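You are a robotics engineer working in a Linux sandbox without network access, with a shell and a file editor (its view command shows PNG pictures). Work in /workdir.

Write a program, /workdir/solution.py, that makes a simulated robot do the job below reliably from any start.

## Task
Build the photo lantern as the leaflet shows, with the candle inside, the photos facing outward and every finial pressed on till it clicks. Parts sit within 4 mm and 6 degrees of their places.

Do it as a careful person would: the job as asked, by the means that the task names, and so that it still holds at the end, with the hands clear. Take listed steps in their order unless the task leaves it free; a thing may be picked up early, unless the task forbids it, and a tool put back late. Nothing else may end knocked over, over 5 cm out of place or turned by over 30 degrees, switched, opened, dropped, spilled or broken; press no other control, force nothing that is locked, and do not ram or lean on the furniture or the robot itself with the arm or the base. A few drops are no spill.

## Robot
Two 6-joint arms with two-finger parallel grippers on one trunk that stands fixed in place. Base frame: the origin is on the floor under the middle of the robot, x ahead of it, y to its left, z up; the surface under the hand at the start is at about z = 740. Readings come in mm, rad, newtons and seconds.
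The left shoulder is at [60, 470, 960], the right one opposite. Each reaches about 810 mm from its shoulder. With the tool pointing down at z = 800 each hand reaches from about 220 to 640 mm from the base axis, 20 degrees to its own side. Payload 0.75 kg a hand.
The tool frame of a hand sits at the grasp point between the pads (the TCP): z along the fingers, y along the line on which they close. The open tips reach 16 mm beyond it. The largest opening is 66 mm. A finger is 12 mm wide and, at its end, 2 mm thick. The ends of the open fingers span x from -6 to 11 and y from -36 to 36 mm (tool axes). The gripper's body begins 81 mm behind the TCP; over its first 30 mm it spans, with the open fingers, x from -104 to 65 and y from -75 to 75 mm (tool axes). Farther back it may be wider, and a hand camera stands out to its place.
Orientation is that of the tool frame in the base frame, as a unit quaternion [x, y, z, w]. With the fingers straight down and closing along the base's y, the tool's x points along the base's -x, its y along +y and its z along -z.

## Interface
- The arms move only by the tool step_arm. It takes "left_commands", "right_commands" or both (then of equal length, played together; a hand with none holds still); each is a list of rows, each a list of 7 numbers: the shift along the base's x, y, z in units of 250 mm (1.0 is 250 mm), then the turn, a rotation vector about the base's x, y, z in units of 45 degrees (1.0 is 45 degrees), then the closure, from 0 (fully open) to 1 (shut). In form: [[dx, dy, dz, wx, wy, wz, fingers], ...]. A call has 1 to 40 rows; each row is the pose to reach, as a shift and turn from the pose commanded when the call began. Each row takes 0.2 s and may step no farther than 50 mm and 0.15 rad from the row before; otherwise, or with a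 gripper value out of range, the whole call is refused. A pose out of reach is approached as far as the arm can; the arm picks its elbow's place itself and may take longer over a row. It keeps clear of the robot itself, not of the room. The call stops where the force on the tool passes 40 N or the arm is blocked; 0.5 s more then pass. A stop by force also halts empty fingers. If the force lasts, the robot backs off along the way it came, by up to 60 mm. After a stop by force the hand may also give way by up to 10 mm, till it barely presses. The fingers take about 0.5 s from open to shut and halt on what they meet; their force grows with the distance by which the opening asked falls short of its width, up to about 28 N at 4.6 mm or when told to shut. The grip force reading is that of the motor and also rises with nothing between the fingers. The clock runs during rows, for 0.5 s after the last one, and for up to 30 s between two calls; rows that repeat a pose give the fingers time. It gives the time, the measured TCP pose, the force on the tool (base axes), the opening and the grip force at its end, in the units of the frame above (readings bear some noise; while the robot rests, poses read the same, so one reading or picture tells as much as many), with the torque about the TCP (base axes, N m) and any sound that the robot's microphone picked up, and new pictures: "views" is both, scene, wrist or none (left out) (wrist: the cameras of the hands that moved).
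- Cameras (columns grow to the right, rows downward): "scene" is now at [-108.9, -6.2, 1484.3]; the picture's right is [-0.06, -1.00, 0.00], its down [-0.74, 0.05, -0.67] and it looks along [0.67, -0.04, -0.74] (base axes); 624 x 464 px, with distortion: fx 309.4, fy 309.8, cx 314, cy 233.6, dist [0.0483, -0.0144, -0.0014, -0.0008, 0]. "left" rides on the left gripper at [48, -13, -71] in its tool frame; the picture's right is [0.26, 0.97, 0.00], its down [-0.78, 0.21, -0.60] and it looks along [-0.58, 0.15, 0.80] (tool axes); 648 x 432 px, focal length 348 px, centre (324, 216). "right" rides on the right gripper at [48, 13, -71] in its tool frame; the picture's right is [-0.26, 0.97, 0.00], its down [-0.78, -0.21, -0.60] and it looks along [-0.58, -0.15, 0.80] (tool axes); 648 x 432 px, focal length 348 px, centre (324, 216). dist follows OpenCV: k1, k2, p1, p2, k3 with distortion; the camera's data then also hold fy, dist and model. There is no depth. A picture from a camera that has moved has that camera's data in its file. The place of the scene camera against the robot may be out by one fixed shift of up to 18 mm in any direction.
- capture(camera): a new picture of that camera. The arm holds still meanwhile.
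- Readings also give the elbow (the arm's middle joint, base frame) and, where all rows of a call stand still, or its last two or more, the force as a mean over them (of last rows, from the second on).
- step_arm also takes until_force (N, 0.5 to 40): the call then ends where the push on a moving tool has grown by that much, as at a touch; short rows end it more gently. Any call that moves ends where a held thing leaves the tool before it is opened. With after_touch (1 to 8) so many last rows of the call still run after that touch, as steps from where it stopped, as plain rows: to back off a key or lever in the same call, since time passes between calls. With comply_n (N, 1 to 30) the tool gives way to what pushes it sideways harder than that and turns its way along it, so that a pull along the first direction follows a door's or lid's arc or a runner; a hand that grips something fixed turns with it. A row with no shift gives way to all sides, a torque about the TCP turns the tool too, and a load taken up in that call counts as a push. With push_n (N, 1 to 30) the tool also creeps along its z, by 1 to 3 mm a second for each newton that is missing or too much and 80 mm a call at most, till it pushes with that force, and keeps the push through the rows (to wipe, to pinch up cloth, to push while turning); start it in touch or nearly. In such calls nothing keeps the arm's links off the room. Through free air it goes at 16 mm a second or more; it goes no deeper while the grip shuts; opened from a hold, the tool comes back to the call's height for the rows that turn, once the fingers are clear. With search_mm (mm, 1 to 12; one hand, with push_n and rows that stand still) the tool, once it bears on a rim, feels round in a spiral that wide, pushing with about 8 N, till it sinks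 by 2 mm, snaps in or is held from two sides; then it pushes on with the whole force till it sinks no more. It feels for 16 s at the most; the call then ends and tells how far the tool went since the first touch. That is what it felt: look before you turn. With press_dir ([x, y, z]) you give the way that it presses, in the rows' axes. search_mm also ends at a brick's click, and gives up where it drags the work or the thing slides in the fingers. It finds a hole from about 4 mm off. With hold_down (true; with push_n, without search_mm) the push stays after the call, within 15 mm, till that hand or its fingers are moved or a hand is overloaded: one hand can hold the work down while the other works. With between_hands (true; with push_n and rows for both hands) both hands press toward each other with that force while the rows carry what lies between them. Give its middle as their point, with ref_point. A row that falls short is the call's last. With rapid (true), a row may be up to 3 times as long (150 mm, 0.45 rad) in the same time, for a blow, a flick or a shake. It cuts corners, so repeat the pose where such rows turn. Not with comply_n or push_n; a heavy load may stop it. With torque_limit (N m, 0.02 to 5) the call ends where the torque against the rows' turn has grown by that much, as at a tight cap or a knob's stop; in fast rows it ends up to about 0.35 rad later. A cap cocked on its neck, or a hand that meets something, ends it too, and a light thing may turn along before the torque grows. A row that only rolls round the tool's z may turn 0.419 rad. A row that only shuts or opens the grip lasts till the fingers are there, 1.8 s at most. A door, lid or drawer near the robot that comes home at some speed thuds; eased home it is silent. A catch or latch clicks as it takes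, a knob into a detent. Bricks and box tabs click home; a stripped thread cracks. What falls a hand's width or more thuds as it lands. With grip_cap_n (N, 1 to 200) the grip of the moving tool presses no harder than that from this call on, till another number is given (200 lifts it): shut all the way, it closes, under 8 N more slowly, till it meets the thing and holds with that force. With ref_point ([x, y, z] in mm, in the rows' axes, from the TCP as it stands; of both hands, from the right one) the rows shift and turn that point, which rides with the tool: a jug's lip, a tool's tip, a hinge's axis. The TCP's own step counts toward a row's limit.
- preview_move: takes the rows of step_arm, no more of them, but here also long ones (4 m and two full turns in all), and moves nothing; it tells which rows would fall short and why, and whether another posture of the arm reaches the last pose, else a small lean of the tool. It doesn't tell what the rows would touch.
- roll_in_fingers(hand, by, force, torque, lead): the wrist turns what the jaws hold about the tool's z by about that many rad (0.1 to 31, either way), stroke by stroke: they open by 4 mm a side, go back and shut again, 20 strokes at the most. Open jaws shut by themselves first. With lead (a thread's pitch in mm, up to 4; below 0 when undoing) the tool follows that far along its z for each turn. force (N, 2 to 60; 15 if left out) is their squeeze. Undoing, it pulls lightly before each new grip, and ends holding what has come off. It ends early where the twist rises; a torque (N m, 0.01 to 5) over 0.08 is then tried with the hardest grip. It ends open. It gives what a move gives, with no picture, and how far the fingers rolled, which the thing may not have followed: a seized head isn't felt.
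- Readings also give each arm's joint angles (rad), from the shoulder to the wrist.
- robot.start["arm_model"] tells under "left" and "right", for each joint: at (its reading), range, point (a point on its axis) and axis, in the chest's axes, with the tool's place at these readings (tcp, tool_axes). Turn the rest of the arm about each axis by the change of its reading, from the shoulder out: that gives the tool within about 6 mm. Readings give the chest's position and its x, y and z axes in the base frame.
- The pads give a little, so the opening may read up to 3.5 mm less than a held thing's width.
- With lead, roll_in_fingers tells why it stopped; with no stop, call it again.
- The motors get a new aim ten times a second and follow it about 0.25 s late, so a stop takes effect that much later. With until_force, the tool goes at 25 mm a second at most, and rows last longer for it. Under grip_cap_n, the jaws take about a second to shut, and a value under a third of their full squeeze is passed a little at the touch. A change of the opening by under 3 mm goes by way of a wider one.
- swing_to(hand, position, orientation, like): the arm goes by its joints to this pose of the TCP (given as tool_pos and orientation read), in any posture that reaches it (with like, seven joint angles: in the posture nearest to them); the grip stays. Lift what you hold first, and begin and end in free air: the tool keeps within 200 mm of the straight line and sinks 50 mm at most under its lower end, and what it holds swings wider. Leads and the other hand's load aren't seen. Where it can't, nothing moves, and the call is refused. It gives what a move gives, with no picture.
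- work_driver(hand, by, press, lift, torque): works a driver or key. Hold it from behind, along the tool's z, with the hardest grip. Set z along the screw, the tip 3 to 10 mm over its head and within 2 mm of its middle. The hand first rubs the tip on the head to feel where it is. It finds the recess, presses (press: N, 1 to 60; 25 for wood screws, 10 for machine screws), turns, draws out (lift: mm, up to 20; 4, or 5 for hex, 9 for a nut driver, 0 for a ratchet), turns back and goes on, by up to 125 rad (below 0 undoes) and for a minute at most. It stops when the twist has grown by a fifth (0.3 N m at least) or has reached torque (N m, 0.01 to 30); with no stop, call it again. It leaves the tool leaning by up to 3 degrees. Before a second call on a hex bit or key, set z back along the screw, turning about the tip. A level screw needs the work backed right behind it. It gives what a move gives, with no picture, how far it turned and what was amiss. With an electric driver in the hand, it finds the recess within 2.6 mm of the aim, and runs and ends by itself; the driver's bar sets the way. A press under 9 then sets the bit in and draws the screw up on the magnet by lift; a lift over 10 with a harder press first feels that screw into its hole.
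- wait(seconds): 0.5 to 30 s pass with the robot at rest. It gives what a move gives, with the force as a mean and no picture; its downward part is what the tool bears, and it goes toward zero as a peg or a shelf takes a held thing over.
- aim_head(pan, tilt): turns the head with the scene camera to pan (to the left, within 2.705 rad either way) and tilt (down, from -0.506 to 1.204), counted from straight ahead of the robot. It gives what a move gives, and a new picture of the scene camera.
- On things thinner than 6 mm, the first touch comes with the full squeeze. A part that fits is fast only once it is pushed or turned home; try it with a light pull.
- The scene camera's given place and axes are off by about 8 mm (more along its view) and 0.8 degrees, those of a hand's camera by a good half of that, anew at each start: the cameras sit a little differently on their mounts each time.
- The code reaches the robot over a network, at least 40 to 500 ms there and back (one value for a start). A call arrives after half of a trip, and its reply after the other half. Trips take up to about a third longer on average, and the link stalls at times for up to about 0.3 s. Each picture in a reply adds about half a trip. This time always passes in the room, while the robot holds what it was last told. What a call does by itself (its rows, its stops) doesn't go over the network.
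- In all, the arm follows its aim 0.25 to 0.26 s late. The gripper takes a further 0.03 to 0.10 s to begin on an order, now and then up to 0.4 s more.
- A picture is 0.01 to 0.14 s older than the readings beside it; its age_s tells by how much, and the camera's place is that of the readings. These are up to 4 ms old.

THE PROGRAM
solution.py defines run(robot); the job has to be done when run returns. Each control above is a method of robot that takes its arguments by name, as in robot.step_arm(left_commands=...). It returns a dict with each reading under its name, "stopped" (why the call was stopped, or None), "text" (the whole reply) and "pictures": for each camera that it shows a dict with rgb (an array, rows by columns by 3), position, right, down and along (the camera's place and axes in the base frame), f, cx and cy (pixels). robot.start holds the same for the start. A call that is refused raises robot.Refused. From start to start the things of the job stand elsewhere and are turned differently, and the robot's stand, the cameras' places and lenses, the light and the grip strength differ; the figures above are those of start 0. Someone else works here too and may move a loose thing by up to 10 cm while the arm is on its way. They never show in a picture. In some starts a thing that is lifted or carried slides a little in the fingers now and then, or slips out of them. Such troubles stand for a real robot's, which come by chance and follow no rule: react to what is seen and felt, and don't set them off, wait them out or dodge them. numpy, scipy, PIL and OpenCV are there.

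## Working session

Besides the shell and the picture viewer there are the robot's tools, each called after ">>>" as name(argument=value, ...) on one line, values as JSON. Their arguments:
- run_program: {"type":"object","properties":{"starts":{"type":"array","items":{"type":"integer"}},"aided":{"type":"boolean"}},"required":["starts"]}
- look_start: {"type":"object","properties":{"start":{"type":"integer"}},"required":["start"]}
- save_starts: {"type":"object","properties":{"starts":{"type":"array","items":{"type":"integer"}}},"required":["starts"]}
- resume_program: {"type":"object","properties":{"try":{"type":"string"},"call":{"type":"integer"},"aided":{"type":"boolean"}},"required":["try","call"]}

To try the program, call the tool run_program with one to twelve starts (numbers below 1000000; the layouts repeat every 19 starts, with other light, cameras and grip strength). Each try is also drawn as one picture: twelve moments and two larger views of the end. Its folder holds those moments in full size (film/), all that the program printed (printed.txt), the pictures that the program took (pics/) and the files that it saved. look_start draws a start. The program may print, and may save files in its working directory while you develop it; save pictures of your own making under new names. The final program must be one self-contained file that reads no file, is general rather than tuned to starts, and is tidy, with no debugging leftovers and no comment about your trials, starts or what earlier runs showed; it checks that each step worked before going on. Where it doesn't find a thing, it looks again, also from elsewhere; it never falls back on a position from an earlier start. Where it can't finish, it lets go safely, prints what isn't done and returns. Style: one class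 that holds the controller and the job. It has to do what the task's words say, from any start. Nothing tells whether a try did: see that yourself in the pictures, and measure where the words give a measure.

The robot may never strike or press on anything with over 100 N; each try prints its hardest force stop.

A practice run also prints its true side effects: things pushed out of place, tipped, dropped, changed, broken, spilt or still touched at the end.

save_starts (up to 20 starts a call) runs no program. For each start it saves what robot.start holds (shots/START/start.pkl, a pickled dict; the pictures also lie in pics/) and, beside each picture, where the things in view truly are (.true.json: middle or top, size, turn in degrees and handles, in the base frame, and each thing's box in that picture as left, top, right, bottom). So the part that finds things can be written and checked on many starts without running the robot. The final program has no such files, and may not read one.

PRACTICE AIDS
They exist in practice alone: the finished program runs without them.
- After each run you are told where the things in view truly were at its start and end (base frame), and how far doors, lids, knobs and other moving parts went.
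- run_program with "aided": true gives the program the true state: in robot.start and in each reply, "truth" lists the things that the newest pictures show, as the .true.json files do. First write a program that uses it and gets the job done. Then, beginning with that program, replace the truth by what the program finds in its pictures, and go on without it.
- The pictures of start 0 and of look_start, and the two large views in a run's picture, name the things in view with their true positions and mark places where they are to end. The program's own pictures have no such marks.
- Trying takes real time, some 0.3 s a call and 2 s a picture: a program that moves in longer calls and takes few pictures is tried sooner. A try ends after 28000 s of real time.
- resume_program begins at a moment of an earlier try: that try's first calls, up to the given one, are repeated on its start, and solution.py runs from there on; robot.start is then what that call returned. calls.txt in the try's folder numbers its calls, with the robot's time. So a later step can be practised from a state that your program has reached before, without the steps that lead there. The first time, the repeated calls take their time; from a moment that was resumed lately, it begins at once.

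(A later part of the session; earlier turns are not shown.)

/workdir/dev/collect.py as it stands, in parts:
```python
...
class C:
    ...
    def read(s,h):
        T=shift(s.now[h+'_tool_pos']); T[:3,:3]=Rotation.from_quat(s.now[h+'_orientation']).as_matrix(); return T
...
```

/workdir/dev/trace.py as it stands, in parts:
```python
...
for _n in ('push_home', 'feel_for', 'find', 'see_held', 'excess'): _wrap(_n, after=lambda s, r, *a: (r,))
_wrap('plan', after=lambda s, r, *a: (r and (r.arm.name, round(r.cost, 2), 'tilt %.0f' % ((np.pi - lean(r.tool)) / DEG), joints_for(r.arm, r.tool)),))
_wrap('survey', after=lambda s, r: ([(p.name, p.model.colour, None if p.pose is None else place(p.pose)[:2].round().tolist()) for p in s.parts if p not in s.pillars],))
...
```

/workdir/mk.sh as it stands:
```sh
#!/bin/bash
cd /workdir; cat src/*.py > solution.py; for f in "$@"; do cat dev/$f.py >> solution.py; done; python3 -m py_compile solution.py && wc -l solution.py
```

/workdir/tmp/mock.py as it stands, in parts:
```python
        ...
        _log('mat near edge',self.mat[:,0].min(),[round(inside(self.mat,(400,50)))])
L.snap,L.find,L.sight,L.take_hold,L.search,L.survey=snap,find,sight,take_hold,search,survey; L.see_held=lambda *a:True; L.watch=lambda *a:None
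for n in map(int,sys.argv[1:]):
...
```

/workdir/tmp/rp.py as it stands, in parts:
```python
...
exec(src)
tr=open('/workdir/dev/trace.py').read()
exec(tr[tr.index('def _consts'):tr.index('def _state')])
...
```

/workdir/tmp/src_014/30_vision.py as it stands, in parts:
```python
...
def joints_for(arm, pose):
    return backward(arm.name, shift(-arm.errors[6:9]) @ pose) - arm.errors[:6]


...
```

```bash
cd /workdir && sed -i 's/L.watch=lambda \*a:None/L.watch=lambda *a:None; L.excess=lambda *a:0/' tmp/mock.py && python3 - <<'E'
p='/workdir/dev/trace.py'; s=open(p).read()
s=s.replace("joints_for(r.arm, r.tool)),))","joints_for(r.arm, r.tool), r.end is not None and joints_for(r.arm, r.end)),))")
open(p,'w').write(s)
E
./mk.sh trace; (python3 tmp/mock.py 0 1 3 4 5 6 7 8 9 > tmp/m1.txt 2>&1 &  python3 tmp/mock.py 10 11 12 13 14 15 16 17 18 > tmp/m2.txt 2>&1; wait); cat tmp/m1.txt tmp/m2.txt | cut -c1-200; grep -h "plan . pillar" tmp/mock{0,1,3,8}.txt | cut -c1-200 | sed 's/np.float64//; s/array//g; s/  */ /g'
```

```text
1740 solution.py
0 ok calls 531 sim 1336 s cpu 15 [364.  12. 740.] [550, 570]
1 ok calls 526 sim 1320 s cpu 17 [355.9  20.1 740. ] [539, 573]
SEARCH finial 6
3 ok calls 496 sim 1224 s cpu 16 [364.  12. 740.] [550, 570]
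SEARCH finial 6
4 ok calls 482 sim 1193 s cpu 15 [340.  20. 740.] [530, 564]
5 ok calls 500 sim 1232 s cpu 13 [412.3  84.2 740. ] [522, 657]
SEARCH finial 5
SEARCH finial 6
6 ok calls 513 sim 1270 s cpu 16 [364.  12. 740.] [550, 570]
SEARCH finial 6
7 ok calls 526 sim 1318 s cpu 15 [356.3   4.2 740. ] [552, 559]
8 ok calls 523 sim 1327 s cpu 15 [364.  12. 740.] [550, 570]
9 ok calls 547 sim 1358 s cpu 17 [372.  12. 740.] [554, 574]
10 ok calls 508 sim 1274 s cpu 15 [364.3   4.2 740. ] [556, 563]
SEARCH finial 5
SEARCH finial 6
11 ok calls 535 sim 1336 s cpu 16 [364.1  11.9 740. ] [550, 570]
12 ok calls 515 sim 1292 s cpu 16 [356.  12. 740.] [545, 566]
SEARCH finial 6
13 ok calls 509 sim 1250 s cpu 15 [364.3  44.2 740. ] [523, 597]
SEARCH finial 4
SEARCH finial 5
SEARCH finial 6
14 ok calls 502 sim 1227 s cpu 14 [340.1 107.9 740. ] [458, 642]
Trying again: the finial 5 can't be brought to its place
Trying again: the finial 5 can't be brought to its place
15 Traceback (most recent call last):
  File "/workdir/solution.py", line 1588, in set_finial
    arm = self.fetch([finial], seats, FINIAL_GRIP, None, 35)
  File "/workdir/solution.py", line 1227, in fetch
    raise RuntimeError(f"the {parts[0].name} can't be brought to its place")
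RuntimeError: the finial 5 can't be brought to its place

calls 495 sim 1233 s cpu 14 [364.  12. 740.] [550, 570]
SEARCH finial 6
16 ok calls 547 sim 1345 s cpu 16 [364.1  75.8 740. ] [498, 625]
SEARCH finial 6
17 ok calls 528 sim 1296 s cpu 16 [340.  28. 740.] [523, 571]
SEARCH finial 6
18 ok calls 499 sim 1236 s cpu 15 [340.  60. 740.] [496, 599]
[63/2] plan . pillar 1 . [369.7 -69.8 746. ] . 45 -> ('left', (2.22), 'tilt 18', ([-0.1, 0.5, 1.7, -0.3, 0.7, 0.9]), ([-1.1, 0.9, 0.9, 0. , 1. , -0.1]))
[79/2] plan . pillar 2 . [437.7 -23.9 746. ] . 45 -> ('left', (2.13), 'tilt 18', ([-0.2, 0.5, 1.7, -0.3, 0.7, 0.8]), ([-0.9, 0.9, 1. , -0. , 1. , 0.1]))
[93/2] plan . pillar 3 . [296. -33.9 746. ] . 45 -> ('left', (0.35), 'tilt 10', ([-0.3, 0.6, 1.4, -0.1, 1. , 0.8]), ([-1.1, 0.7, 1.2, -0. , 1. , 0.1]))
[107/2] plan . pillar 4 . [432. 57.9 746. ] . 45 -> ('left', (0.33), 'tilt 10', ([-0.4, 0.7, 1.3, -0.1, 1. , 0.7]), ([-0.8, 0.7, 1.2, 0. , 1. , -0.1]))
[121/2] plan . pillar 5 . [290.3 47.9 746. ] . 45 -> ('left', (0.28), 'tilt 10', ([-0.5, 0.7, 1.2, -0.1, 1. , 0.6]), ([-1.1, 0.5, 1.7, 0. , 0.8, -0.1]))
[135/2] plan . pillar 6 . [358.3 93.8 746. ] . 45 -> ('left', (0.06), 'tilt 10', ([-0.6, 0.8, 1.1, 0. , 1.1, -0. ]), ([-0.9, 0.5, 1.7, -0. , 0.8, 0.1]))
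[96/4] plan . pillar 1 . [375.8 -59.6 746. ] . 45 -> ('left', (2.03), 'tilt 18', ([ 0.1, 0.5, 1.8, -0.3, 0.6, 0.7]), ([-1. , 0.9, 1. , -0. , 0.9, 0. ]))
[112/4] plan . pillar 2 . [434.8 -2.6 746. ] . 45 -> ('left', (1.48), 'tilt 14', ([ 0. , 0.5, 1.6, -0.1, 0.8, 0.5]), ([-0.9, 0.9, 1. , 0. , 1. , -0.1]))
[127/4] plan . pillar 3 . [297. -37. 746.] . 45 -> ('left', (0.28), 'tilt 10', ([-0.1, 0.6, 1.4, -0.1, 0.9, 0.6]), ([-1.1, 0.7, 1.2, 0. , 1. , -0.1]))
[142/4] plan . pillar 4 . [415. 77. 746.] . 45 -> ('left', (0.22), 'tilt 10', ([-0.1, 0.7, 1.3, -0.1, 1. , 0.5]), ([-0.8, 0.6, 1.4, 0. , 0.9, -0. ]))
[156/4] plan . pillar 5 . [277.2 42.6 746. ] . 45 -> ('left', (0.19), 'tilt 10', ([-0.2, 0.8, 1.1, -0.1, 1.1, 0.5]), ([-1.1, 0.5, 1.7, 0. , 0.8, -0. ]))
[170/4] plan . pillar 6 . [336.2 99.6 746. ] . 45 -> ('left', (0.12), 'tilt 10', ([-0.3, 0.9, 0.9, -0. , 1.1, 0.1]), ([-0.9, 0.5, 1.7, 0. , 0.8, -0.2]))
[80/6] plan . pillar 1 . [402.5 -60.4 746. ] . 45 -> ('left', (2.41), 'tilt 22', ([-0.2, 0.6, 1.5, -0.3, 0.7, 0.8]), ([-1. , 0.9, 1. , -0. , 0.9, 0.1]))
[96/6] plan . pillar 2 . [446. 9.1 746. ] . 45 -> ('left', (1.34), 'tilt 18', ([-0.3, 0.7, 1.4, -0.2, 0.8, 0.6]), ([-0.9, 0.8, 1.1, 0. , 0.9, -0.1]))
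[110/6] plan . pillar 3 . [320.5 -57.5 746. ] . 45 -> ('left', (0.92), 'tilt 14', ([-0.4, 0.8, 1.2, -0.1, 1. , 0.4]), ([-1.1, 0.8, 1.1, 0. , 1. , -0. ]))
[125/6] plan . pillar 4 . [407.5 81.5 746. ] . 45 -> ('left', (0.38), 'tilt 10', ([-0.5, 0.9, 0.9, -0.1, 1.2, 0.6]), ([-0.8, 0.6, 1.4, 0. , 0.9, -0. ]))
[139/6] plan . pillar 5 . [282. 14.9 746. ] . 45 -> ('left', (0.7), 'tilt 14', ([-0.6, 1. , 0.8, -0.1, 1.1, 0.3]), ([-1.1, 0.6, 1.6, 0. , 0.7, -0. ]))
[153/6] plan . pillar 6 . [325.5 84.4 746. ] . 45 -> ('left', (1.6), 'tilt 18', ([-0.7, 1. , 0.7, 0. , 1.1, -0.1]), ([-1. , 0.4, 1.8, -0.1, 0.5, 0.2]))
[100/16] plan . pillar 1 . [405. -59. 746.] . 45 -> ('left', (2.51), 'tilt 22', ([ 0.2, 0.6, 1.5, -0.4, 0.7, 1.1]), ([-1. , 0.9, 1. , -0. , 0.9, 0.1]))
[117/16] plan . pillar 2 . [446. 12. 746.] . 45 -> ('left', (1.44), 'tilt 18', ([ 0. , 0.6, 1.5, -0.3, 0.8, 0.9]), ([-0.9, 0.8, 1.1, 0. , 0.9, -0.1]))
[132/16] plan . pillar 3 . [323. -59. 746.] . 45 -> ('left', (1.13), 'tilt 14', ([-0.1, 0.7, 1.4, -0.2, 0.9, 0.7]), ([-1.1, 0.8, 1.1, 0. , 1. , -0.1]))
[147/16] plan . pillar 4 . [405. 83. 746.] . 45 -> ('left', (0.33), 'tilt 10', ([-0.1, 0.8, 1.2, -0.1, 1.1, 0.8]), ([-0.8, 0.6, 1.5, 0. , 0.9, -0.1]))
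[161/16] plan . pillar 5 . [282. 12. 746.] . 45 -> ('left', (0.31), 'tilt 10', ([-0.2, 0.8, 1.1, -0.1, 1.1, 0.7]), ([-1.1, 0.6, 1.5, 0. , 0.9, -0.1]))
[176/16] plan . pillar 6 . [323. 83. 746.] . 45 -> ('left', (0.06), 'tilt 10', ([-0.3, 0.9, 1. , -0. , 1.1, 0.1]), ([-1. , 0.5, 1.7, -0. , 0.8, 0.1]))
```

>>> run_program(starts=[19,20,21,22,23,24,25,26,27,28,31,33], aided=true)

```text
start 19: the program ran to its end; ended at 859 s after 370 calls; force stops 0; side effects: none; picture: runs/015_start19/film.png
truly, at the start (base frame, mm): lantern base middle [532.0, -58.0, 752.0], turned 34.0 degrees; lantern pillar middle [536.0, 367.0, 813.0], turned -91.0 degrees; lantern pillar middle [535.0, 323.0, 813.0], turned -91.0 degrees; lantern pillar middle [535.0, 279.0, 813.0], turned -91.0 degrees; lantern pillar middle [534.0, 235.0, 813.0], turned -91.0 degrees; lantern pillar middle [533.0, 191.0, 813.0], turned -91.0 degrees; lantern pillar middle [532.0, 147.0, 813.0], turned -91.0 degrees; battery candle middle [322.0, -192.0, 774.0], turned 43.0 degrees; lantern top middle [376.0, 290.0, 753.0], turned -101.0 degrees; blue photo slide middle [502.0, -346.0, 809.0], turned -99.0 degrees; orange photo slide middle [520.0, -257.0, 809.0], turned -99.0 degrees; green photo slide middle [562.0, -446.0, 809.0], turned -99.0 degrees; blue photo slide middle [594.0, -269.0, 809.0], turned -99.0 degrees; orange photo slide middle [488.0, -434.0, 809.0], turned -99.0 degrees; green photo slide middle [580.0, -358.0, 809.0], turned -99.0 degrees; gold finial middle [312.0, -328.0, 752.0], turned -51.0 degrees
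truly, at the end (base frame, mm): lantern base middle [448.0, -116.0, 752.0], turned -70.0 degrees; lantern pillar middle [367.0, -103.0, 812.0], turned 161.0 degrees; lantern pillar middle [395.0, -179.0, 812.0], turned 157.0 degrees; lantern pillar middle [420.0, -37.0, 812.0], turned 159.0 degrees; lantern pillar middle [476.0, -194.0, 812.0], turned 159.0 degrees; lantern pillar middle [500.0, -53.0, 812.0], turned 149.0 degrees; lantern pillar middle [528.0, -130.0, 812.0], turned 138.0 degrees; battery candle middle [412.0, -157.0, 784.0], turned -3.0 degrees; lantern top middle [416.0, -126.0, 890.0], turned 128.0 degrees; blue photo slide middle [396.0, -54.0, 831.0], turned -172.0 degrees; orange photo slide middle [515.0, -256.0, 809.0], turned -99.0 degrees; green photo slide middle [562.0, -446.0, 809.0], turned -99.0 degrees; blue photo slide middle [594.0, -269.0, 809.0], turned -99.0 degrees; orange photo slide middle [339.0, -262.0, 743.0], turned -67.0 degrees; green photo slide middle [580.0, -358.0, 809.0], turned -99.0 degrees; gold finial middle [297.0, -361.0, 752.0], turned 18.0 degrees
Trying again: the base is not where it was
Trying again: the base is not where it was
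[370/82] !! step_arm stopped in row 19 (right hand): the held thing left the tool; the commanded pose is now the measured one {'heard': 'thud', 'stopped in row 19 (right hand)': 'the held thing left the tool; the commanded pose is now the measured one'}
[370/82] Traceback (most recent call last):
  File "solution.py", line 1518, in watch
    raise RuntimeError(f"the {plate.name} is not where it was")
RuntimeError: the base is not where it was

During handling of the above exception, another exception occurred:

Traceback (most recent call last):
  File "solution.py", line 788, in drive
    raise RuntimeError(f"the {arm.name} arm was stopped on its way ({trouble})")
RuntimeError: the right arm was stopped on its way (stopped in row 19 (right hand): the held thing left the tool; the commanded pose is now the measured one)

[370/82] end real 870 s, clock 858.7

start 20: the program ran to its end; ended at 672 s after 276 calls; force stops 0; side effects: none; picture: runs/015_start20/film.png
truly, at the start (base frame, mm): lantern base middle [536.0, 90.0, 752.0], turned -16.0 degrees; lantern pillar middle [543.0, 487.0, 813.0], turned -69.0 degrees; lantern pillar middle [559.0, 446.0, 813.0], turned -69.0 degrees; lantern pillar middle [575.0, 405.0, 813.0], turned -69.0 degrees; lantern pillar middle [591.0, 364.0, 813.0], turned -69.0 degrees; lantern pillar middle [607.0, 323.0, 813.0], turned -69.0 degrees; lantern pillar middle [623.0, 282.0, 813.0], turned -69.0 degrees; battery candle middle [465.0, 274.0, 774.0], turned 50.0 degrees; lantern top middle [397.0, 496.0, 753.0], turned -84.0 degrees; blue photo slide middle [481.0, -208.0, 809.0], turned -93.0 degrees; orange photo slide middle [490.0, -118.0, 809.0], turned -93.0 degrees; green photo slide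 middle [551.0, -302.0, 809.0], turned -93.0 degrees; blue photo slide middle [565.0, -123.0, 809.0], turned -93.0 degrees; orange photo slide middle [476.0, -298.0, 809.0], turned -93.0 degrees; green photo slide middle [560.0, -212.0, 809.0], turned -93.0 degrees; gold finial middle [301.0, -199.0, 752.0], turned -55.0 degrees
truly, at the end (base frame, mm): lantern base middle [366.0, 11.0, 752.0], turned 9.0 degrees; lantern pillar middle [417.0, -53.0, 812.0], turned -1.0 degrees; lantern pillar middle [336.0, -65.0, 812.0], turned -118.0 degrees; lantern pillar middle [446.0, 24.0, 812.0], turned -97.0 degrees; lantern pillar middle [284.0, -2.0, 812.0], turned -96.0 degrees; lantern pillar middle [395.0, 88.0, 812.0], turned -79.0 degrees; lantern pillar middle [314.0, 75.0, 812.0], turned -111.0 degrees; battery candle middle [532.0, 0.0, 762.0], turned -81.0 degrees; lantern top middle [397.0, 496.0, 753.0], turned -84.0 degrees; blue photo slide middle [481.0, -208.0, 809.0], turned -93.0 degrees; orange photo slide middle [490.0, -118.0, 809.0], turned -93.0 degrees; green photo slide middle [551.0, -302.0, 809.0], turned -93.0 degrees; blue photo slide middle [565.0, -123.0, 809.0], turned -93.0 degrees; orange photo slide middle [476.0, -298.0, 809.0], turned -93.0 degrees; green photo slide middle [560.0, -212.0, 809.0], turned -93.0 degrees; gold finial middle [301.0, -199.0, 752.0], turned -55.0 degrees
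Trying again: the candle is not seen in the fingers
[276/61] !! step_arm stopped in row 10 (left hand): the held thing left the tool; the commanded pose is now the measured one {'heard': 'thud', 'stopped in row 10 (left hand)': 'the held thing left the tool; the commanded pose is now the measured one'}
[276/61] Traceback (most recent call last):
  File "solution.py", line 1250, in bring
    raise RuntimeError(f"the {part.name} is not seen in the fingers")
RuntimeError: the candle is not seen in the fingers

During handling of the above exception, another exception occurred:

Traceback (most recent call last):
  File "solution.py", line 788, in drive
    raise RuntimeError(f"the {arm.name} arm was stopped on its way ({trouble})")
RuntimeError: the left arm was stopped on its way (stopped in row 10 (left hand): the held thing left the tool; the commanded pose is now the measured one)

[276/61] end real 625 s, clock 672.3

start 21: the program ran to its end; ended at 1494 s after 619 calls; force stops 0; side effects: lantern finial is still touched; picture: runs/015_start21/film.png
truly, at the start (base frame, mm): lantern base middle [518.0, 11.0, 752.0], turned 0.0 degrees; lantern pillar middle [515.0, 426.0, 813.0], turned -97.0 degrees; lantern pillar middle [509.0, 382.0, 813.0], turned -97.0 degrees; lantern pillar middle [503.0, 339.0, 813.0], turned -97.0 degrees; lantern pillar middle [497.0, 295.0, 813.0], turned -97.0 degrees; lantern pillar middle [492.0, 251.0, 813.0], turned -97.0 degrees; lantern pillar middle [486.0, 208.0, 813.0], turned -97.0 degrees; battery candle middle [592.0, 309.0, 774.0], turned -75.0 degrees; lantern top middle [329.0, 273.0, 753.0], turned 0.0 degrees; blue photo slide middle [391.0, -237.0, 809.0], turned -88.0 degrees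; orange photo slide middle [391.0, -147.0, 809.0], turned -88.0 degrees; green photo slide middle [469.0, -324.0, 809.0], turned -88.0 degrees; blue photo slide middle [466.0, -144.0, 809.0], turned -88.0 degrees; orange photo slide middle [394.0, -327.0, 809.0], turned -88.0 degrees; green photo slide middle [470.0, -234.0, 809.0], turned -88.0 degrees; gold finial middle [355.0, -68.0, 752.0], turned 177.0 degrees
truly, at the end (base frame, mm): lantern base middle [342.0, 31.0, 752.0], turned 73.0 degrees; lantern pillar middle [366.0, 109.0, 812.0], turned -28.0 degrees; lantern pillar middle [318.0, -48.0, 812.0], turned -50.0 degrees; lantern pillar middle [286.0, 90.0, 812.0], turned -13.0 degrees; lantern pillar middle [262.0, 12.0, 812.0], turned -42.0 degrees; lantern top middle [342.0, 30.0, 876.0], turned 73.0 degrees; blue photo slide middle [290.0, -19.0, 821.0], turned -47.0 degrees; orange photo slide middle [326.0, 100.0, 821.0], turned -167.0 degrees; green photo slide middle [411.0, 10.0, 821.0], turned 74.0 degrees; blue photo slide middle [394.0, 80.0, 821.0], turned 133.0 degrees; orange photo slide middle [359.0, -39.0, 821.0], turned 14.0 degrees; green photo slide middle [274.0, 52.0, 821.0], turned -107.0 degrees; gold finial middle [366.0, 136.0, 913.0], turned -137.0 degrees; gold finial middle [539.0, -208.0, 752.0], turned 151.0 degrees; gold finial middle [277.0, -160.0, 752.0], turned -87.0 degrees; gold finial middle [305.0, -317.0, 752.0], turned 138.0 degrees
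Trying again: the top is not where it was
Trying again: the top is not where it was
[619/121] Traceback (most recent call last):
  File "solution.py", line 1252, in bring
    raise RuntimeError(f"the {plate.name} is not where it was")
RuntimeError: the top is not where it was

[619/121] end real 1675 s, clock 1493.8

start 22: the program ran to its end; ended at 1634 s after 645 calls; force stops 0; side effects: lantern finial is still touched; picture: runs/015_start22/film.png
truly, at the start (base frame, mm): lantern base middle [442.0, -51.0, 752.0], turned -1.0 degrees; lantern pillar middle [567.0, 303.0, 813.0], turned -90.0 degrees; lantern pillar middle [567.0, 259.0, 813.0], turned -90.0 degrees; lantern pillar middle [567.0, 215.0, 813.0], turned -90.0 degrees; lantern pillar middle [567.0, 171.0, 813.0], turned -90.0 degrees; lantern pillar middle [567.0, 127.0, 813.0], turned -90.0 degrees; lantern pillar middle [567.0, 83.0, 813.0], turned -90.0 degrees; battery candle middle [368.0, 95.0, 774.0], turned -29.0 degrees; lantern top middle [362.0, 345.0, 753.0], turned 147.0 degrees; blue photo slide middle [391.0, -299.0, 809.0], turned -99.0 degrees; orange photo slide middle [410.0, -211.0, 809.0], turned -99.0 degrees; green photo slide middle [451.0, -400.0, 809.0], turned -99.0 degrees; blue photo slide middle [484.0, -223.0, 809.0], turned -99.0 degrees; orange photo slide middle [377.0, -388.0, 809.0], turned -99.0 degrees; green photo slide middle [469.0, -312.0, 809.0], turned -99.0 degrees; gold finial middle [512.0, 153.0, 752.0], turned 98.0 degrees
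truly, at the end (base frame, mm): lantern base middle [369.0, 14.0, 752.0], turned 11.0 degrees; lantern pillar middle [342.0, -63.0, 812.0], turned -97.0 degrees; lantern pillar middle [396.0, 92.0, 812.0], turned -74.0 degrees; lantern pillar middle [288.0, -1.0, 812.0], turned -90.0 degrees; lantern pillar middle [315.0, 77.0, 812.0], turned -82.0 degrees; lantern top middle [369.0, 15.0, 877.0], turned 131.0 degrees; blue photo slide middle [315.0, -32.0, 821.0], turned -49.0 degrees; orange photo slide middle [355.0, 85.0, 821.0], turned -169.0 degrees; green photo slide middle [437.0, -9.0, 821.0], turned 71.0 degrees; blue photo slide middle [423.0, 61.0, 821.0], turned 131.0 degrees; orange photo slide middle [382.0, -55.0, 821.0], turned 11.0 degrees; green photo slide middle [302.0, 38.0, 821.0], turned -109.0 degrees; gold finial middle [392.0, 125.0, 911.0], turned 66.0 degrees; gold finial middle [576.0, -147.0, 752.0], turned 56.0 degrees; gold finial middle [285.0, -299.0, 752.0], turned 72.0 degrees; gold finial middle [307.0, -496.0, 752.0], turned 16.0 degrees
Trying again: the lantern is not where it was turned to
Trying again: the top is not where it was
Trying again: the lantern is not where it was turned to
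Trying again: the top is not where it was
Trying again: the top is not where it was
[645/130] Traceback (most recent call last):
  File "solution.py", line 1252, in bring
    raise RuntimeError(f"the {plate.name} is not where it was")
RuntimeError: the top is not where it was

[645/130] end real 1756 s, clock 1633.5

start 23: the program ran to its end; ended at 1006 s after 374 calls; force stops 0; side effects: lantern sunset slide is still touched; picture: runs/015_start23/film.png
truly, at the start (base frame, mm): lantern base middle [435.0, 56.0, 752.0], turned 12.0 degrees; lantern pillar middle [515.0, 422.0, 813.0], turned -93.0 degrees; lantern pillar middle [512.0, 378.0, 813.0], turned -93.0 degrees; lantern pillar middle [510.0, 334.0, 813.0], turned -93.0 degrees; lantern pillar middle [507.0, 290.0, 813.0], turned -93.0 degrees; lantern pillar middle [505.0, 246.0, 813.0], turned -93.0 degrees; lantern pillar middle [502.0, 202.0, 813.0], turned -93.0 degrees; battery candle middle [592.0, 211.0, 774.0], turned 69.0 degrees; lantern top middle [324.0, 428.0, 753.0], turned -115.0 degrees; blue photo slide middle [384.0, -285.0, 809.0], turned -87.0 degrees; orange photo slide middle [383.0, -195.0, 809.0], turned -87.0 degrees; green photo slide middle [464.0, -371.0, 809.0], turned -87.0 degrees; blue photo slide middle [458.0, -191.0, 809.0], turned -87.0 degrees; orange photo slide middle [389.0, -375.0, 809.0], turned -87.0 degrees; green photo slide middle [463.0, -281.0, 809.0], turned -87.0 degrees; gold finial middle [593.0, -163.0, 752.0], turned 80.0 degrees
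truly, at the end (base frame, mm): lantern base middle [445.0, -43.0, 752.0], turned -82.0 degrees; lantern pillar middle [381.0, -94.0, 812.0], turned -85.0 degrees; lantern pillar middle [369.0, -13.0, 812.0], turned 155.0 degrees; lantern pillar middle [457.0, -124.0, 812.0], turned 176.0 degrees; lantern pillar middle [434.0, 38.0, 812.0], turned -169.0 degrees; lantern pillar middle [523.0, -72.0, 812.0], turned -165.0 degrees; lantern pillar middle [510.0, 8.0, 812.0], turned 141.0 degrees; battery candle middle [443.0, -60.0, 783.0], turned -17.0 degrees; lantern top middle [530.0, -161.0, 834.0], turned 70.0 degrees; blue photo slide middle [522.0, -87.0, 808.0], turned 112.0 degrees; orange photo slide middle [385.0, -197.0, 809.0], turned -87.0 degrees; green photo slide middle [462.0, -374.0, 809.0], turned -87.0 degrees; blue photo slide middle [458.0, -221.0, 811.0], turned -87.0 degrees; orange photo slide middle [280.0, 8.0, 958.0], turned -105.0 degrees; green photo slide middle [466.0, -322.0, 808.0], turned -91.0 degrees; gold finial middle [399.0, 238.0, 752.0], turned -138.0 degrees
Trying again: the base is not where it was
Trying again: the top is not where it was
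[374/80] Traceback (most recent call last):
  File "solution.py", line 1252, in bring
    raise RuntimeError(f"the {plate.name} is not where it was")
RuntimeError: the top is not where it was

[374/80] end real 953 s, clock 1004.7

start 24: the program ran to its end; ended at 1017 s after 480 calls; force stops 0; side effects: none; picture: runs/015_start24/film.png
truly, at the start (base frame, mm): lantern base middle [513.0, 171.0, 752.0], turned 177.0 degrees; lantern pillar middle [590.0, 537.0, 813.0], turned -89.0 degrees; lantern pillar middle [590.0, 493.0, 813.0], turned -89.0 degrees; lantern pillar middle [591.0, 449.0, 813.0], turned -89.0 degrees; lantern pillar middle [592.0, 405.0, 813.0], turned -89.0 degrees; lantern pillar middle [592.0, 361.0, 813.0], turned -89.0 degrees; lantern pillar middle [593.0, 317.0, 813.0], turned -89.0 degrees; battery candle middle [685.0, 292.0, 774.0], turned -97.0 degrees; lantern top middle [442.0, 547.0, 753.0], turned 100.0 degrees; blue photo slide middle [507.0, -137.0, 809.0], turned -97.0 degrees; orange photo slide middle [522.0, -48.0, 809.0], turned -97.0 degrees; green photo slide middle [570.0, -235.0, 809.0], turned -97.0 degrees; blue photo slide middle [596.0, -57.0, 809.0], turned -97.0 degrees; orange photo slide middle [495.0, -226.0, 809.0], turned -97.0 degrees; green photo slide middle [585.0, -147.0, 809.0], turned -97.0 degrees; gold finial middle [654.0, -218.0, 752.0], turned 29.0 degrees
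truly, at the end (base frame, mm): lantern base middle [423.0, 74.0, 752.0], turned -53.0 degrees; lantern pillar middle [454.0, 149.0, 812.0], turned -79.0 degrees; lantern pillar middle [373.0, 139.0, 812.0], turned 49.0 degrees; lantern pillar middle [341.0, 64.0, 812.0], turned 41.0 degrees; lantern pillar middle [472.0, 9.0, 812.0], turned 49.0 degrees; lantern pillar middle [391.0, -2.0, 812.0], turned 11.0 degrees; lantern top middle [423.0, 74.0, 877.0], turned 127.0 degrees; blue photo slide middle [488.0, 47.0, 821.0], turned 67.0 degrees; orange photo slide middle [522.0, -48.0, 809.0], turned -97.0 degrees; green photo slide middle [414.0, 145.0, 821.0], turned -173.0 degrees; blue photo slide middle [597.0, -58.0, 809.0], turned -97.0 degrees; orange photo slide middle [480.0, 117.0, 821.0], turned 127.0 degrees; green photo slide middle [585.0, -147.0, 809.0], turned -97.0 degrees; gold finial middle [654.0, -218.0, 752.0], turned 29.0 degrees; gold finial middle [567.0, -314.0, 752.0], turned -99.0 degrees; gold finial middle [420.0, -78.0, 752.0], turned -20.0 degrees
Trying again: the slide 4 can't be brought to its place
Trying again: the slide rack is not where it was
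[480/97] Traceback (most recent call last):
  File "solution.py", line 1136, in locate
    raise RuntimeError(f"the {part.name} is not where it was")
RuntimeError: the slide rack is not where it was

[480/97] end real 1120 s, clock 1016.5

start 25: the program ran to its end; ended at 732 s after 326 calls; force stops 0; side effects: lantern beach slide is still touched; picture: runs/015_start25/film.png
truly, at the start (base frame, mm): lantern base middle [505.0, 38.0, 752.0], turned -119.0 degrees; lantern pillar middle [558.0, 452.0, 813.0], turned -94.0 degrees; lantern pillar middle [555.0, 408.0, 813.0], turned -94.0 degrees; lantern pillar middle [553.0, 364.0, 813.0], turned -94.0 degrees; lantern pillar middle [550.0, 321.0, 813.0], turned -94.0 degrees; lantern pillar middle [547.0, 277.0, 813.0], turned -94.0 degrees; lantern pillar middle [544.0, 233.0, 813.0], turned -94.0 degrees; battery candle middle [315.0, 216.0, 774.0], turned 97.0 degrees; lantern top middle [408.0, 422.0, 753.0], turned 89.0 degrees; blue photo slide middle [418.0, -257.0, 809.0], turned -89.0 degrees; orange photo slide middle [421.0, -167.0, 809.0], turned -89.0 degrees; green photo slide middle [495.0, -345.0, 809.0], turned -89.0 degrees; blue photo slide middle [496.0, -165.0, 809.0], turned -89.0 degrees; orange photo slide middle [420.0, -347.0, 809.0], turned -89.0 degrees; green photo slide middle [497.0, -255.0, 809.0], turned -89.0 degrees; gold finial middle [319.0, 68.0, 752.0], turned 167.0 degrees
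truly, at the end (base frame, mm): lantern base middle [367.0, 19.0, 752.0], turned -116.0 degrees; lantern pillar middle [413.0, -50.0, 812.0], turned -12.0 degrees; lantern pillar middle [331.0, -55.0, 812.0], turned -117.0 degrees; lantern pillar middle [450.0, 23.0, 812.0], turned -102.0 degrees; lantern pillar middle [286.0, 13.0, 812.0], turned -104.0 degrees; lantern pillar middle [404.0, 93.0, 812.0], turned -84.0 degrees; lantern pillar middle [321.0, 88.0, 812.0], turned -117.0 degrees; battery candle middle [367.0, 20.0, 792.0], turned 94.0 degrees; lantern top middle [369.0, 15.0, 884.0], turned 63.0 degrees; blue photo slide middle [267.0, -22.0, 955.0], turned -116.0 degrees; orange photo slide middle [421.0, -167.0, 809.0], turned -89.0 degrees; green photo slide middle [495.0, -345.0, 809.0], turned -89.0 degrees; blue photo slide middle [496.0, -165.0, 809.0], turned -89.0 degrees; orange photo slide middle [420.0, -347.0, 809.0], turned -89.0 degrees; green photo slide middle [497.0, -255.0, 809.0], turned -89.0 degrees; gold finial middle [324.0, -160.0, 752.0], turned -132.0 degrees
Trying again: the top is not where it was
Trying again: the top is not where it was
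[326/71] Traceback (most recent call last):
  File "solution.py", line 1252, in bring
    raise RuntimeError(f"the {plate.name} is not where it was")
RuntimeError: the top is not where it was

[326/71] end real 695 s, clock 732.1

start 26: the program ran to its end; ended at 1688 s after 682 calls; force stops 0; side effects: none; picture: runs/015_start26/film.png
truly, at the start (base frame, mm): lantern base middle [522.0, -64.0, 752.0], turned 176.0 degrees; lantern pillar middle [546.0, 343.0, 813.0], turned -88.0 degrees; lantern pillar middle [547.0, 299.0, 813.0], turned -88.0 degrees; lantern pillar middle [548.0, 255.0, 813.0], turned -88.0 degrees; lantern pillar middle [549.0, 211.0, 813.0], turned -88.0 degrees; lantern pillar middle [551.0, 167.0, 813.0], turned -88.0 degrees; lantern pillar middle [552.0, 123.0, 813.0], turned -88.0 degrees; battery candle middle [302.0, -115.0, 774.0], turned 160.0 degrees; lantern top middle [365.0, 277.0, 753.0], turned 166.0 degrees; blue photo slide middle [437.0, -345.0, 809.0], turned -90.0 degrees; orange photo slide middle [442.0, -255.0, 809.0], turned -90.0 degrees; green photo slide middle [512.0, -435.0, 809.0], turned -90.0 degrees; blue photo slide middle [517.0, -255.0, 809.0], turned -90.0 degrees; orange photo slide middle [437.0, -435.0, 809.0], turned -90.0 degrees; green photo slide middle [517.0, -345.0, 809.0], turned -90.0 degrees; gold finial middle [380.0, -552.0, 752.0], turned 133.0 degrees
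truly, at the end (base frame, mm): lantern base middle [372.0, 30.0, 752.0], turned -108.0 degrees; lantern pillar middle [397.0, 107.0, 812.0], turned -6.0 degrees; lantern pillar middle [427.0, -31.0, 812.0], turned -13.0 degrees; lantern pillar middle [316.0, 90.0, 812.0], turned 8.0 degrees; lantern pillar middle [346.0, -48.0, 812.0], turned -6.0 degrees; lantern pillar middle [291.0, 12.0, 812.0], turned -21.0 degrees; lantern top middle [371.0, 30.0, 876.0], turned -168.0 degrees; blue photo slide middle [387.0, -40.0, 821.0], turned 12.0 degrees; orange photo slide middle [303.0, 52.0, 821.0], turned -107.0 degrees; green photo slide middle [424.0, 78.0, 821.0], turned 132.0 degrees; blue photo slide middle [356.0, 100.0, 821.0], turned -168.0 degrees; orange photo slide middle [440.0, 8.0, 821.0], turned 72.0 degrees; green photo slide middle [517.0, -345.0, 809.0], turned -90.0 degrees; gold finial middle [380.0, -552.0, 752.0], turned 133.0 degrees; gold finial middle [471.0, 428.0, 752.0], turned -94.0 degrees; gold finial middle [358.0, -260.0, 752.0], turned -10.0 degrees
Trying again: the base is not where it was
Trying again: the base is not where it was
Trying again: the base is not where it was
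Trying again: the base is not where it was
Trying again: the top is not where it was
Trying again: the top is not where it was
[682/136] Traceback (most recent call last):
  File "solution.py", line 1184, in take_hold
    raise RuntimeError(f"the {part.name} is not where it was")
RuntimeError: the top is not where it was

[682/136] end real 1891 s, clock 1687.4

start 27: the program ran to its end; ended at 1316 s after 528 calls; force stops 0; side effects: none; picture: runs/015_start27/film.png
truly, at the start (base frame, mm): lantern base middle [375.0, 106.0, 752.0], turned 180.0 degrees; lantern pillar middle [586.0, 490.0, 813.0], turned -84.0 degrees; lantern pillar middle [591.0, 446.0, 813.0], turned -84.0 degrees; lantern pillar middle [595.0, 403.0, 813.0], turned -84.0 degrees; lantern pillar middle [599.0, 359.0, 813.0], turned -84.0 degrees; lantern pillar middle [603.0, 315.0, 813.0], turned -84.0 degrees; lantern pillar middle [608.0, 271.0, 813.0], turned -84.0 degrees; battery candle middle [542.0, 113.0, 774.0], turned 119.0 degrees; lantern top middle [392.0, 335.0, 753.0], turned -90.0 degrees; blue photo slide middle [510.0, -207.0, 809.0], turned -91.0 degrees; orange photo slide middle [516.0, -117.0, 809.0], turned -91.0 degrees; green photo slide middle [583.0, -298.0, 809.0], turned -91.0 degrees; blue photo slide middle [591.0, -118.0, 809.0], turned -91.0 degrees; orange photo slide middle [508.0, -296.0, 809.0], turned -91.0 degrees; green photo slide middle [589.0, -208.0, 809.0], turned -91.0 degrees; gold finial middle [338.0, -154.0, 752.0], turned 5.0 degrees
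truly, at the end (base frame, mm): lantern base middle [370.0, 23.0, 752.0], turned -48.0 degrees; lantern pillar middle [396.0, 101.0, 812.0], turned 16.0 degrees; lantern pillar middle [316.0, 85.0, 812.0], turned 31.0 degrees; lantern pillar middle [425.0, -39.0, 812.0], turned 30.0 degrees; lantern pillar middle [290.0, 7.0, 812.0], turned 46.0 degrees; lantern pillar middle [344.0, -55.0, 812.0], turned -7.0 degrees; lantern top middle [370.0, 23.0, 877.0], turned 11.0 degrees; blue photo slide middle [385.0, -47.0, 821.0], turned 12.0 degrees; orange photo slide middle [303.0, 46.0, 821.0], turned -108.0 degrees; green photo slide middle [423.0, 70.0, 821.0], turned 132.0 degrees; blue photo slide middle [356.0, 93.0, 821.0], turned -169.0 degrees; orange photo slide middle [438.0, 1.0, 821.0], turned 72.0 degrees; green photo slide middle [589.0, -208.0, 809.0], turned -91.0 degrees; gold finial middle [338.0, -154.0, 752.0], turned 5.0 degrees; gold finial middle [408.0, -226.0, 752.0], turned 18.0 degrees; gold finial middle [336.0, -282.0, 752.0], turned -130.0 degrees
Trying again: the top is not where it was
Trying again: the top is not where it was
[528/108] Traceback (most recent call last):
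  File "solution.py", line 1184, in take_hold
    raise RuntimeError(f"the {part.name} is not where it was")
RuntimeError: the top is not where it was

[528/108] end real 1360 s, clock 1315.1

start 28: the program ran to its end; ended at 1417 s after 614 calls; force stops 0; side effects: none; picture: runs/015_start28/film.png
truly, at the start (base frame, mm): lantern base middle [548.0, -6.0, 752.0], turned -28.0 degrees; lantern pillar middle [590.0, 378.0, 813.0], turned -83.0 degrees; lantern pillar middle [595.0, 335.0, 813.0], turned -83.0 degrees; lantern pillar middle [601.0, 291.0, 813.0], turned -83.0 degrees; lantern pillar middle [606.0, 247.0, 813.0], turned -83.0 degrees; lantern pillar middle [612.0, 204.0, 813.0], turned -83.0 degrees; lantern pillar middle [618.0, 160.0, 813.0], turned -83.0 degrees; battery candle middle [331.0, -42.0, 774.0], turned -155.0 degrees; lantern top middle [400.0, 401.0, 753.0], turned -170.0 degrees; blue photo slide middle [437.0, -295.0, 809.0], turned -90.0 degrees; orange photo slide middle [442.0, -205.0, 809.0], turned -90.0 degrees; green photo slide middle [512.0, -385.0, 809.0], turned -90.0 degrees; blue photo slide middle [517.0, -205.0, 809.0], turned -90.0 degrees; orange photo slide middle [437.0, -385.0, 809.0], turned -90.0 degrees; green photo slide middle [517.0, -295.0, 809.0], turned -90.0 degrees; gold finial middle [373.0, 88.0, 752.0], turned 145.0 degrees
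truly, at the end (base frame, mm): lantern base middle [386.0, 19.0, 752.0], turned 69.0 degrees; lantern pillar middle [467.0, 31.0, 812.0], turned -2.0 degrees; lantern pillar middle [335.0, 83.0, 812.0], turned 29.0 degrees; lantern pillar middle [306.0, 6.0, 812.0], turned -2.0 degrees; lantern pillar middle [356.0, -58.0, 812.0], turned -10.0 degrees; lantern top middle [386.0, 19.0, 877.0], turned -112.0 degrees; blue photo slide middle [397.0, -52.0, 821.0], turned 9.0 degrees; orange photo slide middle [321.0, 45.0, 821.0], turned -111.0 degrees; green photo slide middle [442.0, 63.0, 821.0], turned 129.0 degrees; blue photo slide middle [376.0, 90.0, 821.0], turned -172.0 degrees; orange photo slide middle [452.0, -7.0, 821.0], turned 69.0 degrees; green photo slide middle [516.0, -295.0, 809.0], turned -90.0 degrees; gold finial middle [338.0, -341.0, 752.0], turned -6.0 degrees; gold finial middle [356.0, -138.0, 752.0], turned -106.0 degrees; gold finial middle [338.0, -441.0, 752.0], turned 80.0 degrees; gold finial middle [311.0, -138.0, 752.0], turned 60.0 degrees
Trying again: the candle is not where it was
Trying again: the top is not where it was
Trying again: the top is not where it was
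Trying again: the top is not where it was
[614/123] Traceback (most recent call last):
  File "solution.py", line 1184, in take_hold
    raise RuntimeError(f"the {part.name} is not where it was")
RuntimeError: the top is not where it was

[614/123] end real 1552 s, clock 1417.0

start 31: the program ran to its end; ended at 1529 s after 609 calls; force stops 0; side effects: lantern hills slide is still touched; picture: runs/015_start31/film.png
truly, at the start (base frame, mm): lantern base middle [482.0, 13.0, 752.0], turned -90.0 degrees; lantern pillar middle [586.0, 371.0, 813.0], turned -84.0 degrees; lantern pillar middle [591.0, 328.0, 813.0], turned -84.0 degrees; lantern pillar middle [595.0, 284.0, 813.0], turned -84.0 degrees; lantern pillar middle [600.0, 240.0, 813.0], turned -84.0 degrees; lantern pillar middle [605.0, 197.0, 813.0], turned -84.0 degrees; lantern pillar middle [610.0, 153.0, 813.0], turned -84.0 degrees; battery candle middle [641.0, -30.0, 774.0], turned -25.0 degrees; lantern top middle [369.0, 397.0, 753.0], turned -145.0 degrees; blue photo slide middle [400.0, -279.0, 809.0], turned -92.0 degrees; orange photo slide middle [407.0, -189.0, 809.0], turned -92.0 degrees; green photo slide middle [472.0, -371.0, 809.0], turned -92.0 degrees; blue photo slide middle [482.0, -192.0, 809.0], turned -92.0 degrees; orange photo slide middle [397.0, -369.0, 809.0], turned -92.0 degrees; green photo slide middle [479.0, -282.0, 809.0], turned -92.0 degrees; gold finial middle [432.0, 151.0, 752.0], turned 159.0 degrees
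truly, at the end (base frame, mm): lantern base middle [375.0, -14.0, 752.0], turned -30.0 degrees; lantern pillar middle [446.0, -54.0, 812.0], turned -39.0 degrees; lantern pillar middle [375.0, 68.0, 812.0], turned -11.0 degrees; lantern pillar middle [304.0, 27.0, 812.0], turned -44.0 degrees; lantern pillar middle [305.0, -55.0, 812.0], turned -74.0 degrees; lantern top middle [375.0, -14.0, 877.0], turned -150.0 degrees; blue photo slide middle [336.0, -82.0, 821.0], turned -30.0 degrees; orange photo slide middle [340.0, 47.0, 821.0], turned -150.0 degrees; green photo slide middle [447.0, -14.0, 821.0], turned 90.0 degrees; blue photo slide middle [411.0, 47.0, 821.0], turned 151.0 degrees; orange photo slide middle [412.0, -76.0, 821.0], turned 30.0 degrees; green photo slide middle [275.0, -469.0, 1011.0], turned 179.0 degrees; gold finial middle [432.0, 151.0, 752.0], turned 159.0 degrees; gold finial middle [295.0, -396.0, 752.0], turned 6.0 degrees; gold finial middle [324.0, -292.0, 752.0], turned 82.0 degrees; gold finial middle [587.0, -143.0, 752.0], turned 123.0 degrees
Trying again: not found: slide rack, slide 1, slide 2, slide 3, slide 4, slide 5, slide 6
Trying again: not found: slide rack, slide 1, slide 2, slide 3, slide 4, slide 5, slide 6
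Trying again: the base is not where it was
Trying again: the top is not where it was
[609/120] Traceback (most recent call last):
  File "solution.py", line 1184, in take_hold
    raise RuntimeError(f"the {part.name} is not where it was")
RuntimeError: the top is not where it was

[609/120] end real 1734 s, clock 1528.5

start 33: the program ran to its end; ended at 171 s after 59 calls; force stops 0; side effects: none; picture: runs/015_start33/film.png
truly, at the start (base frame, mm): lantern base middle [497.0, 148.0, 752.0], turned 153.0 degrees; lantern pillar middle [589.0, 527.0, 813.0], turned -92.0 degrees; lantern pillar middle [588.0, 483.0, 813.0], turned -92.0 degrees; lantern pillar middle [586.0, 439.0, 813.0], turned -92.0 degrees; lantern pillar middle [585.0, 395.0, 813.0], turned -92.0 degrees; lantern pillar middle [583.0, 351.0, 813.0], turned -92.0 degrees; lantern pillar middle [582.0, 307.0, 813.0], turned -92.0 degrees; battery candle middle [299.0, 100.0, 774.0], turned 150.0 degrees; lantern top middle [360.0, 431.0, 753.0], turned -14.0 degrees; blue photo slide middle [387.0, -145.0, 809.0], turned -90.0 degrees; orange photo slide middle [392.0, -55.0, 809.0], turned -90.0 degrees; green photo slide middle [462.0, -235.0, 809.0], turned -90.0 degrees; blue photo slide middle [467.0, -55.0, 809.0], turned -90.0 degrees; orange photo slide middle [387.0, -235.0, 809.0], turned -90.0 degrees; green photo slide middle [467.0, -145.0, 809.0], turned -90.0 degrees; gold finial middle [504.0, -308.0, 752.0], turned -9.0 degrees
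truly, at the end (base frame, mm): lantern base middle [497.0, 148.0, 752.0], turned 153.0 degrees; lantern pillar middle [589.0, 527.0, 813.0], turned -92.0 degrees; lantern pillar middle [588.0, 483.0, 813.0], turned -92.0 degrees; lantern pillar middle [586.0, 439.0, 813.0], turned -92.0 degrees; lantern pillar middle [585.0, 395.0, 813.0], turned -92.0 degrees; lantern pillar middle [583.0, 351.0, 813.0], turned -92.0 degrees; lantern pillar middle [582.0, 307.0, 813.0], turned -92.0 degrees; battery candle middle [297.0, 100.0, 774.0], turned 143.0 degrees; lantern top middle [360.0, 431.0, 753.0], turned -14.0 degrees; blue photo slide middle [387.0, -145.0, 809.0], turned -90.0 degrees; orange photo slide middle [392.0, -55.0, 809.0], turned -90.0 degrees; green photo slide middle [462.0, -235.0, 809.0], turned -90.0 degrees; blue photo slide middle [467.0, -55.0, 809.0], turned -90.0 degrees; orange photo slide middle [387.0, -235.0, 809.0], turned -90.0 degrees; green photo slide middle [467.0, -145.0, 809.0], turned -90.0 degrees; gold finial middle [504.0, -308.0, 752.0], turned -9.0 degrees
[45/14] !! step_arm stopped in row 4 (left hand): the held thing left the tool; the commanded pose is now the measured one {'stopped in row 4 (left hand)': 'the held thing left the tool; the commanded pose is now the measured one'}
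Trying again: the left arm was stopped on its way (stopped in row 4 (left hand): the held thing left the tool; the commanded pose is now the measured one)
Trying again: the finial 2 is not where it was
[59/20] Traceback (most recent call last):
  File "solution.py", line 1136, in locate
    raise RuntimeError(f"the {part.name} is not where it was")
RuntimeError: the finial 2 is not where it was

[59/20] end real 165 s, clock 170.6
```

```bash
cd /workdir
cp -r src tmp/src_015; cat > tmp/st.py <<'E'
import sys,re,glob
# per step: taps, lands, time
for f in sorted(glob.glob(f'/workdir/runs/{sys.argv[1]}_*/trace.txt')):
    out=[];cur=None
    for l in open(f):
        w=l.split()
        if len(w)<2: continue
        if w[1]=='STEP':
            cur=[w[2].replace('set_','')[:4],0,[]]; out.append(cur)
        elif cur and w[1]=='descend': cur[1]+=1
        elif cur and w[1]=='feel_for': cur[2].append(str(cur[1])+('' if w[-1]=='True' else 'x')); cur[1]=0
        elif cur and w[1]=='TROUBLE': cur[2].append('!')
        elif cur and w[1]=='push_home': cur[2].append('h%.0f'%float(w[-1]))
        elif cur and w[1]=='excess': cur[2].append('e'+(w[-1] if w[-1]=='None' else '%.0f'%float(w[-1])))
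    print(f.split('/')[-2][-2:],' | '.join(c[0][0]+' '+','.join(c[2]) for c in out))
E
python3 tmp/st.py 015
```

```text
19 g  | b  | p 2,h-0,e-1 | p 2,h-1,e-0 | p 1,h0,e-1 | p 1,h0,e-0 | p 1,h-1,e0 | p 1,h-0,e-0 | c 1,h0,e-1 | t 1,h-1,e-1 | s 1,2,h2,e1 | s 1,!,1,!
20 g  | b h-1,h-2 | p 1,h2,e-1 | p 1,h4,e1 | p 1,h-0,e-1 | p 1,h-1,e-0 | p 1,h-0,e0 | p 1,h-0,e-0 | c !
21 g  | b h-1,h1 | p 1,h1,e0 | p 1,h-0,e-0 | p 3,h-1,e-1 | p 1,h-1,e-0 | p 2,h-1,e1 | p 1,h-1,e-0 | c 1,h-0,e-1 | t 1,h-1,e-1 | s 1,1,h1,e1 | s 1,1,h1,e2 | s 1,1,h1,e2 | s 1,4,h2,e1 | s 1,1,h1,e2 | s 2,2,h1,e2 | f !,!
22 g  | b h-1 | p 1,h1,e-1 | p 10x,1,h-0,e-1 | p 1,h2,e1 | p 1,h4,e-1 | p 1,h1,e0 | p 2,h7,eNone | c 1,h-1,e-1 | t 1,h-1,e-1 | s 1,1,h0,e2 | s 1,1,1,h1,e2 | s 1,3,h1,e2 | s 1,1,h0,e1 | s !,!,1,1,h1,e2 | s !,1,1,h1,e2 | f !,!
23 g  | b h-2 | p 1,h1,e-0 | p 1,h2,e-0 | p 1,h1,e0 | p 1,h0,e0 | p 1,h-1,e0 | p 1,h-0,e0 | c 1,h-1,e-1 | t 1,h-1,e-0 | s 2,1,h0,e2 | s 1,!,!
24 g  | b h-1 | p 1,h-1,e0 | p 1,h-2,e-1 | p 1,h2,e0 | p 1,h-1,e-0 | p 1,h0,e-0 | p 1,h-0,e-0 | c 1,h0,e-1 | t 1,h-1,e-1 | s 1,3,h0,e1 | s 2,1,h2,eNone | s 1,3,h1,e1 | s !,!
25 g  | b h-0,h2 | p 1,h1,e-0 | p 1,h0,e-0 | p 1,h-0,e-2 | p 1,h0,e1 | p 2,h1,e1 | p 1,h0,e-0 | c 1,h-1,e-1 | t 2,h10,eNone | s !,!
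26 g  | b h-0 | p 1,h1,e-1 | p 1,h-1,e0 | p 2,h4,e-0 | p 2,h0,e-1 | p 1,h-0,e0 | p 1,h-1,e0 | c 1,h0,e-1 | t 1,h-1,e-1 | s 4,2,h1,e2 | s 1,2,h2,e1 | s 1,!,1,!,1,3,h0,e1 | s 1,!,1,!,1,1,h-0,e1 | s 1,2,h0,e1 | s !,!
27 g  | b h-1,h-2 | p 2,h1,e-1 | p 1,h-1,e-0 | p 1,h1,e-2 | p 1,h-0,e0 | p 1,h0,e0 | p 1,h0,e0 | c 1,h0,e-1 | t 1,h-1,e-1 | s 1,1,h1,e2 | s 1,3,h1,e1 | s 1,1,h0,e2 | s 1,2,h4,e1 | s 1,3,h1,e2 | s !,!
28 g  | b h1,h-1 | p 3,h7,e-1 | p 1,h6,e-2 | p 2,h1,e-1 | p 2,h1,e0 | p 1,h-1,e-0 | p 1,h2,e1 | c !,1,h-0,e-1 | t 1,h-1,e-1 | s 1,3,h1,e1 | s 1,1,h1,e1 | s 1,2,h1,e4 | s 2,1,h1,e2 | s !,1,3,h1,e1 | s !,!
31 g !,! | b  | p 1,h1,e-1 | p 1,h1,e-1 | p 2,h2,e-1 | p 1,h-0,e-1 | p 1,h-1,e-1 | p 1,h-1,e-0 | c h0,1,h-0,e-1 | t 2,h-1,e-1 | s 1,1,h1,e2 | s 1,1,h1,e1 | s 2,3,h0,e2 | s 1,1,h1,e2 | s 1,3x,3,h2,e1 | s 2,!,!
33 g  | b !,!
```

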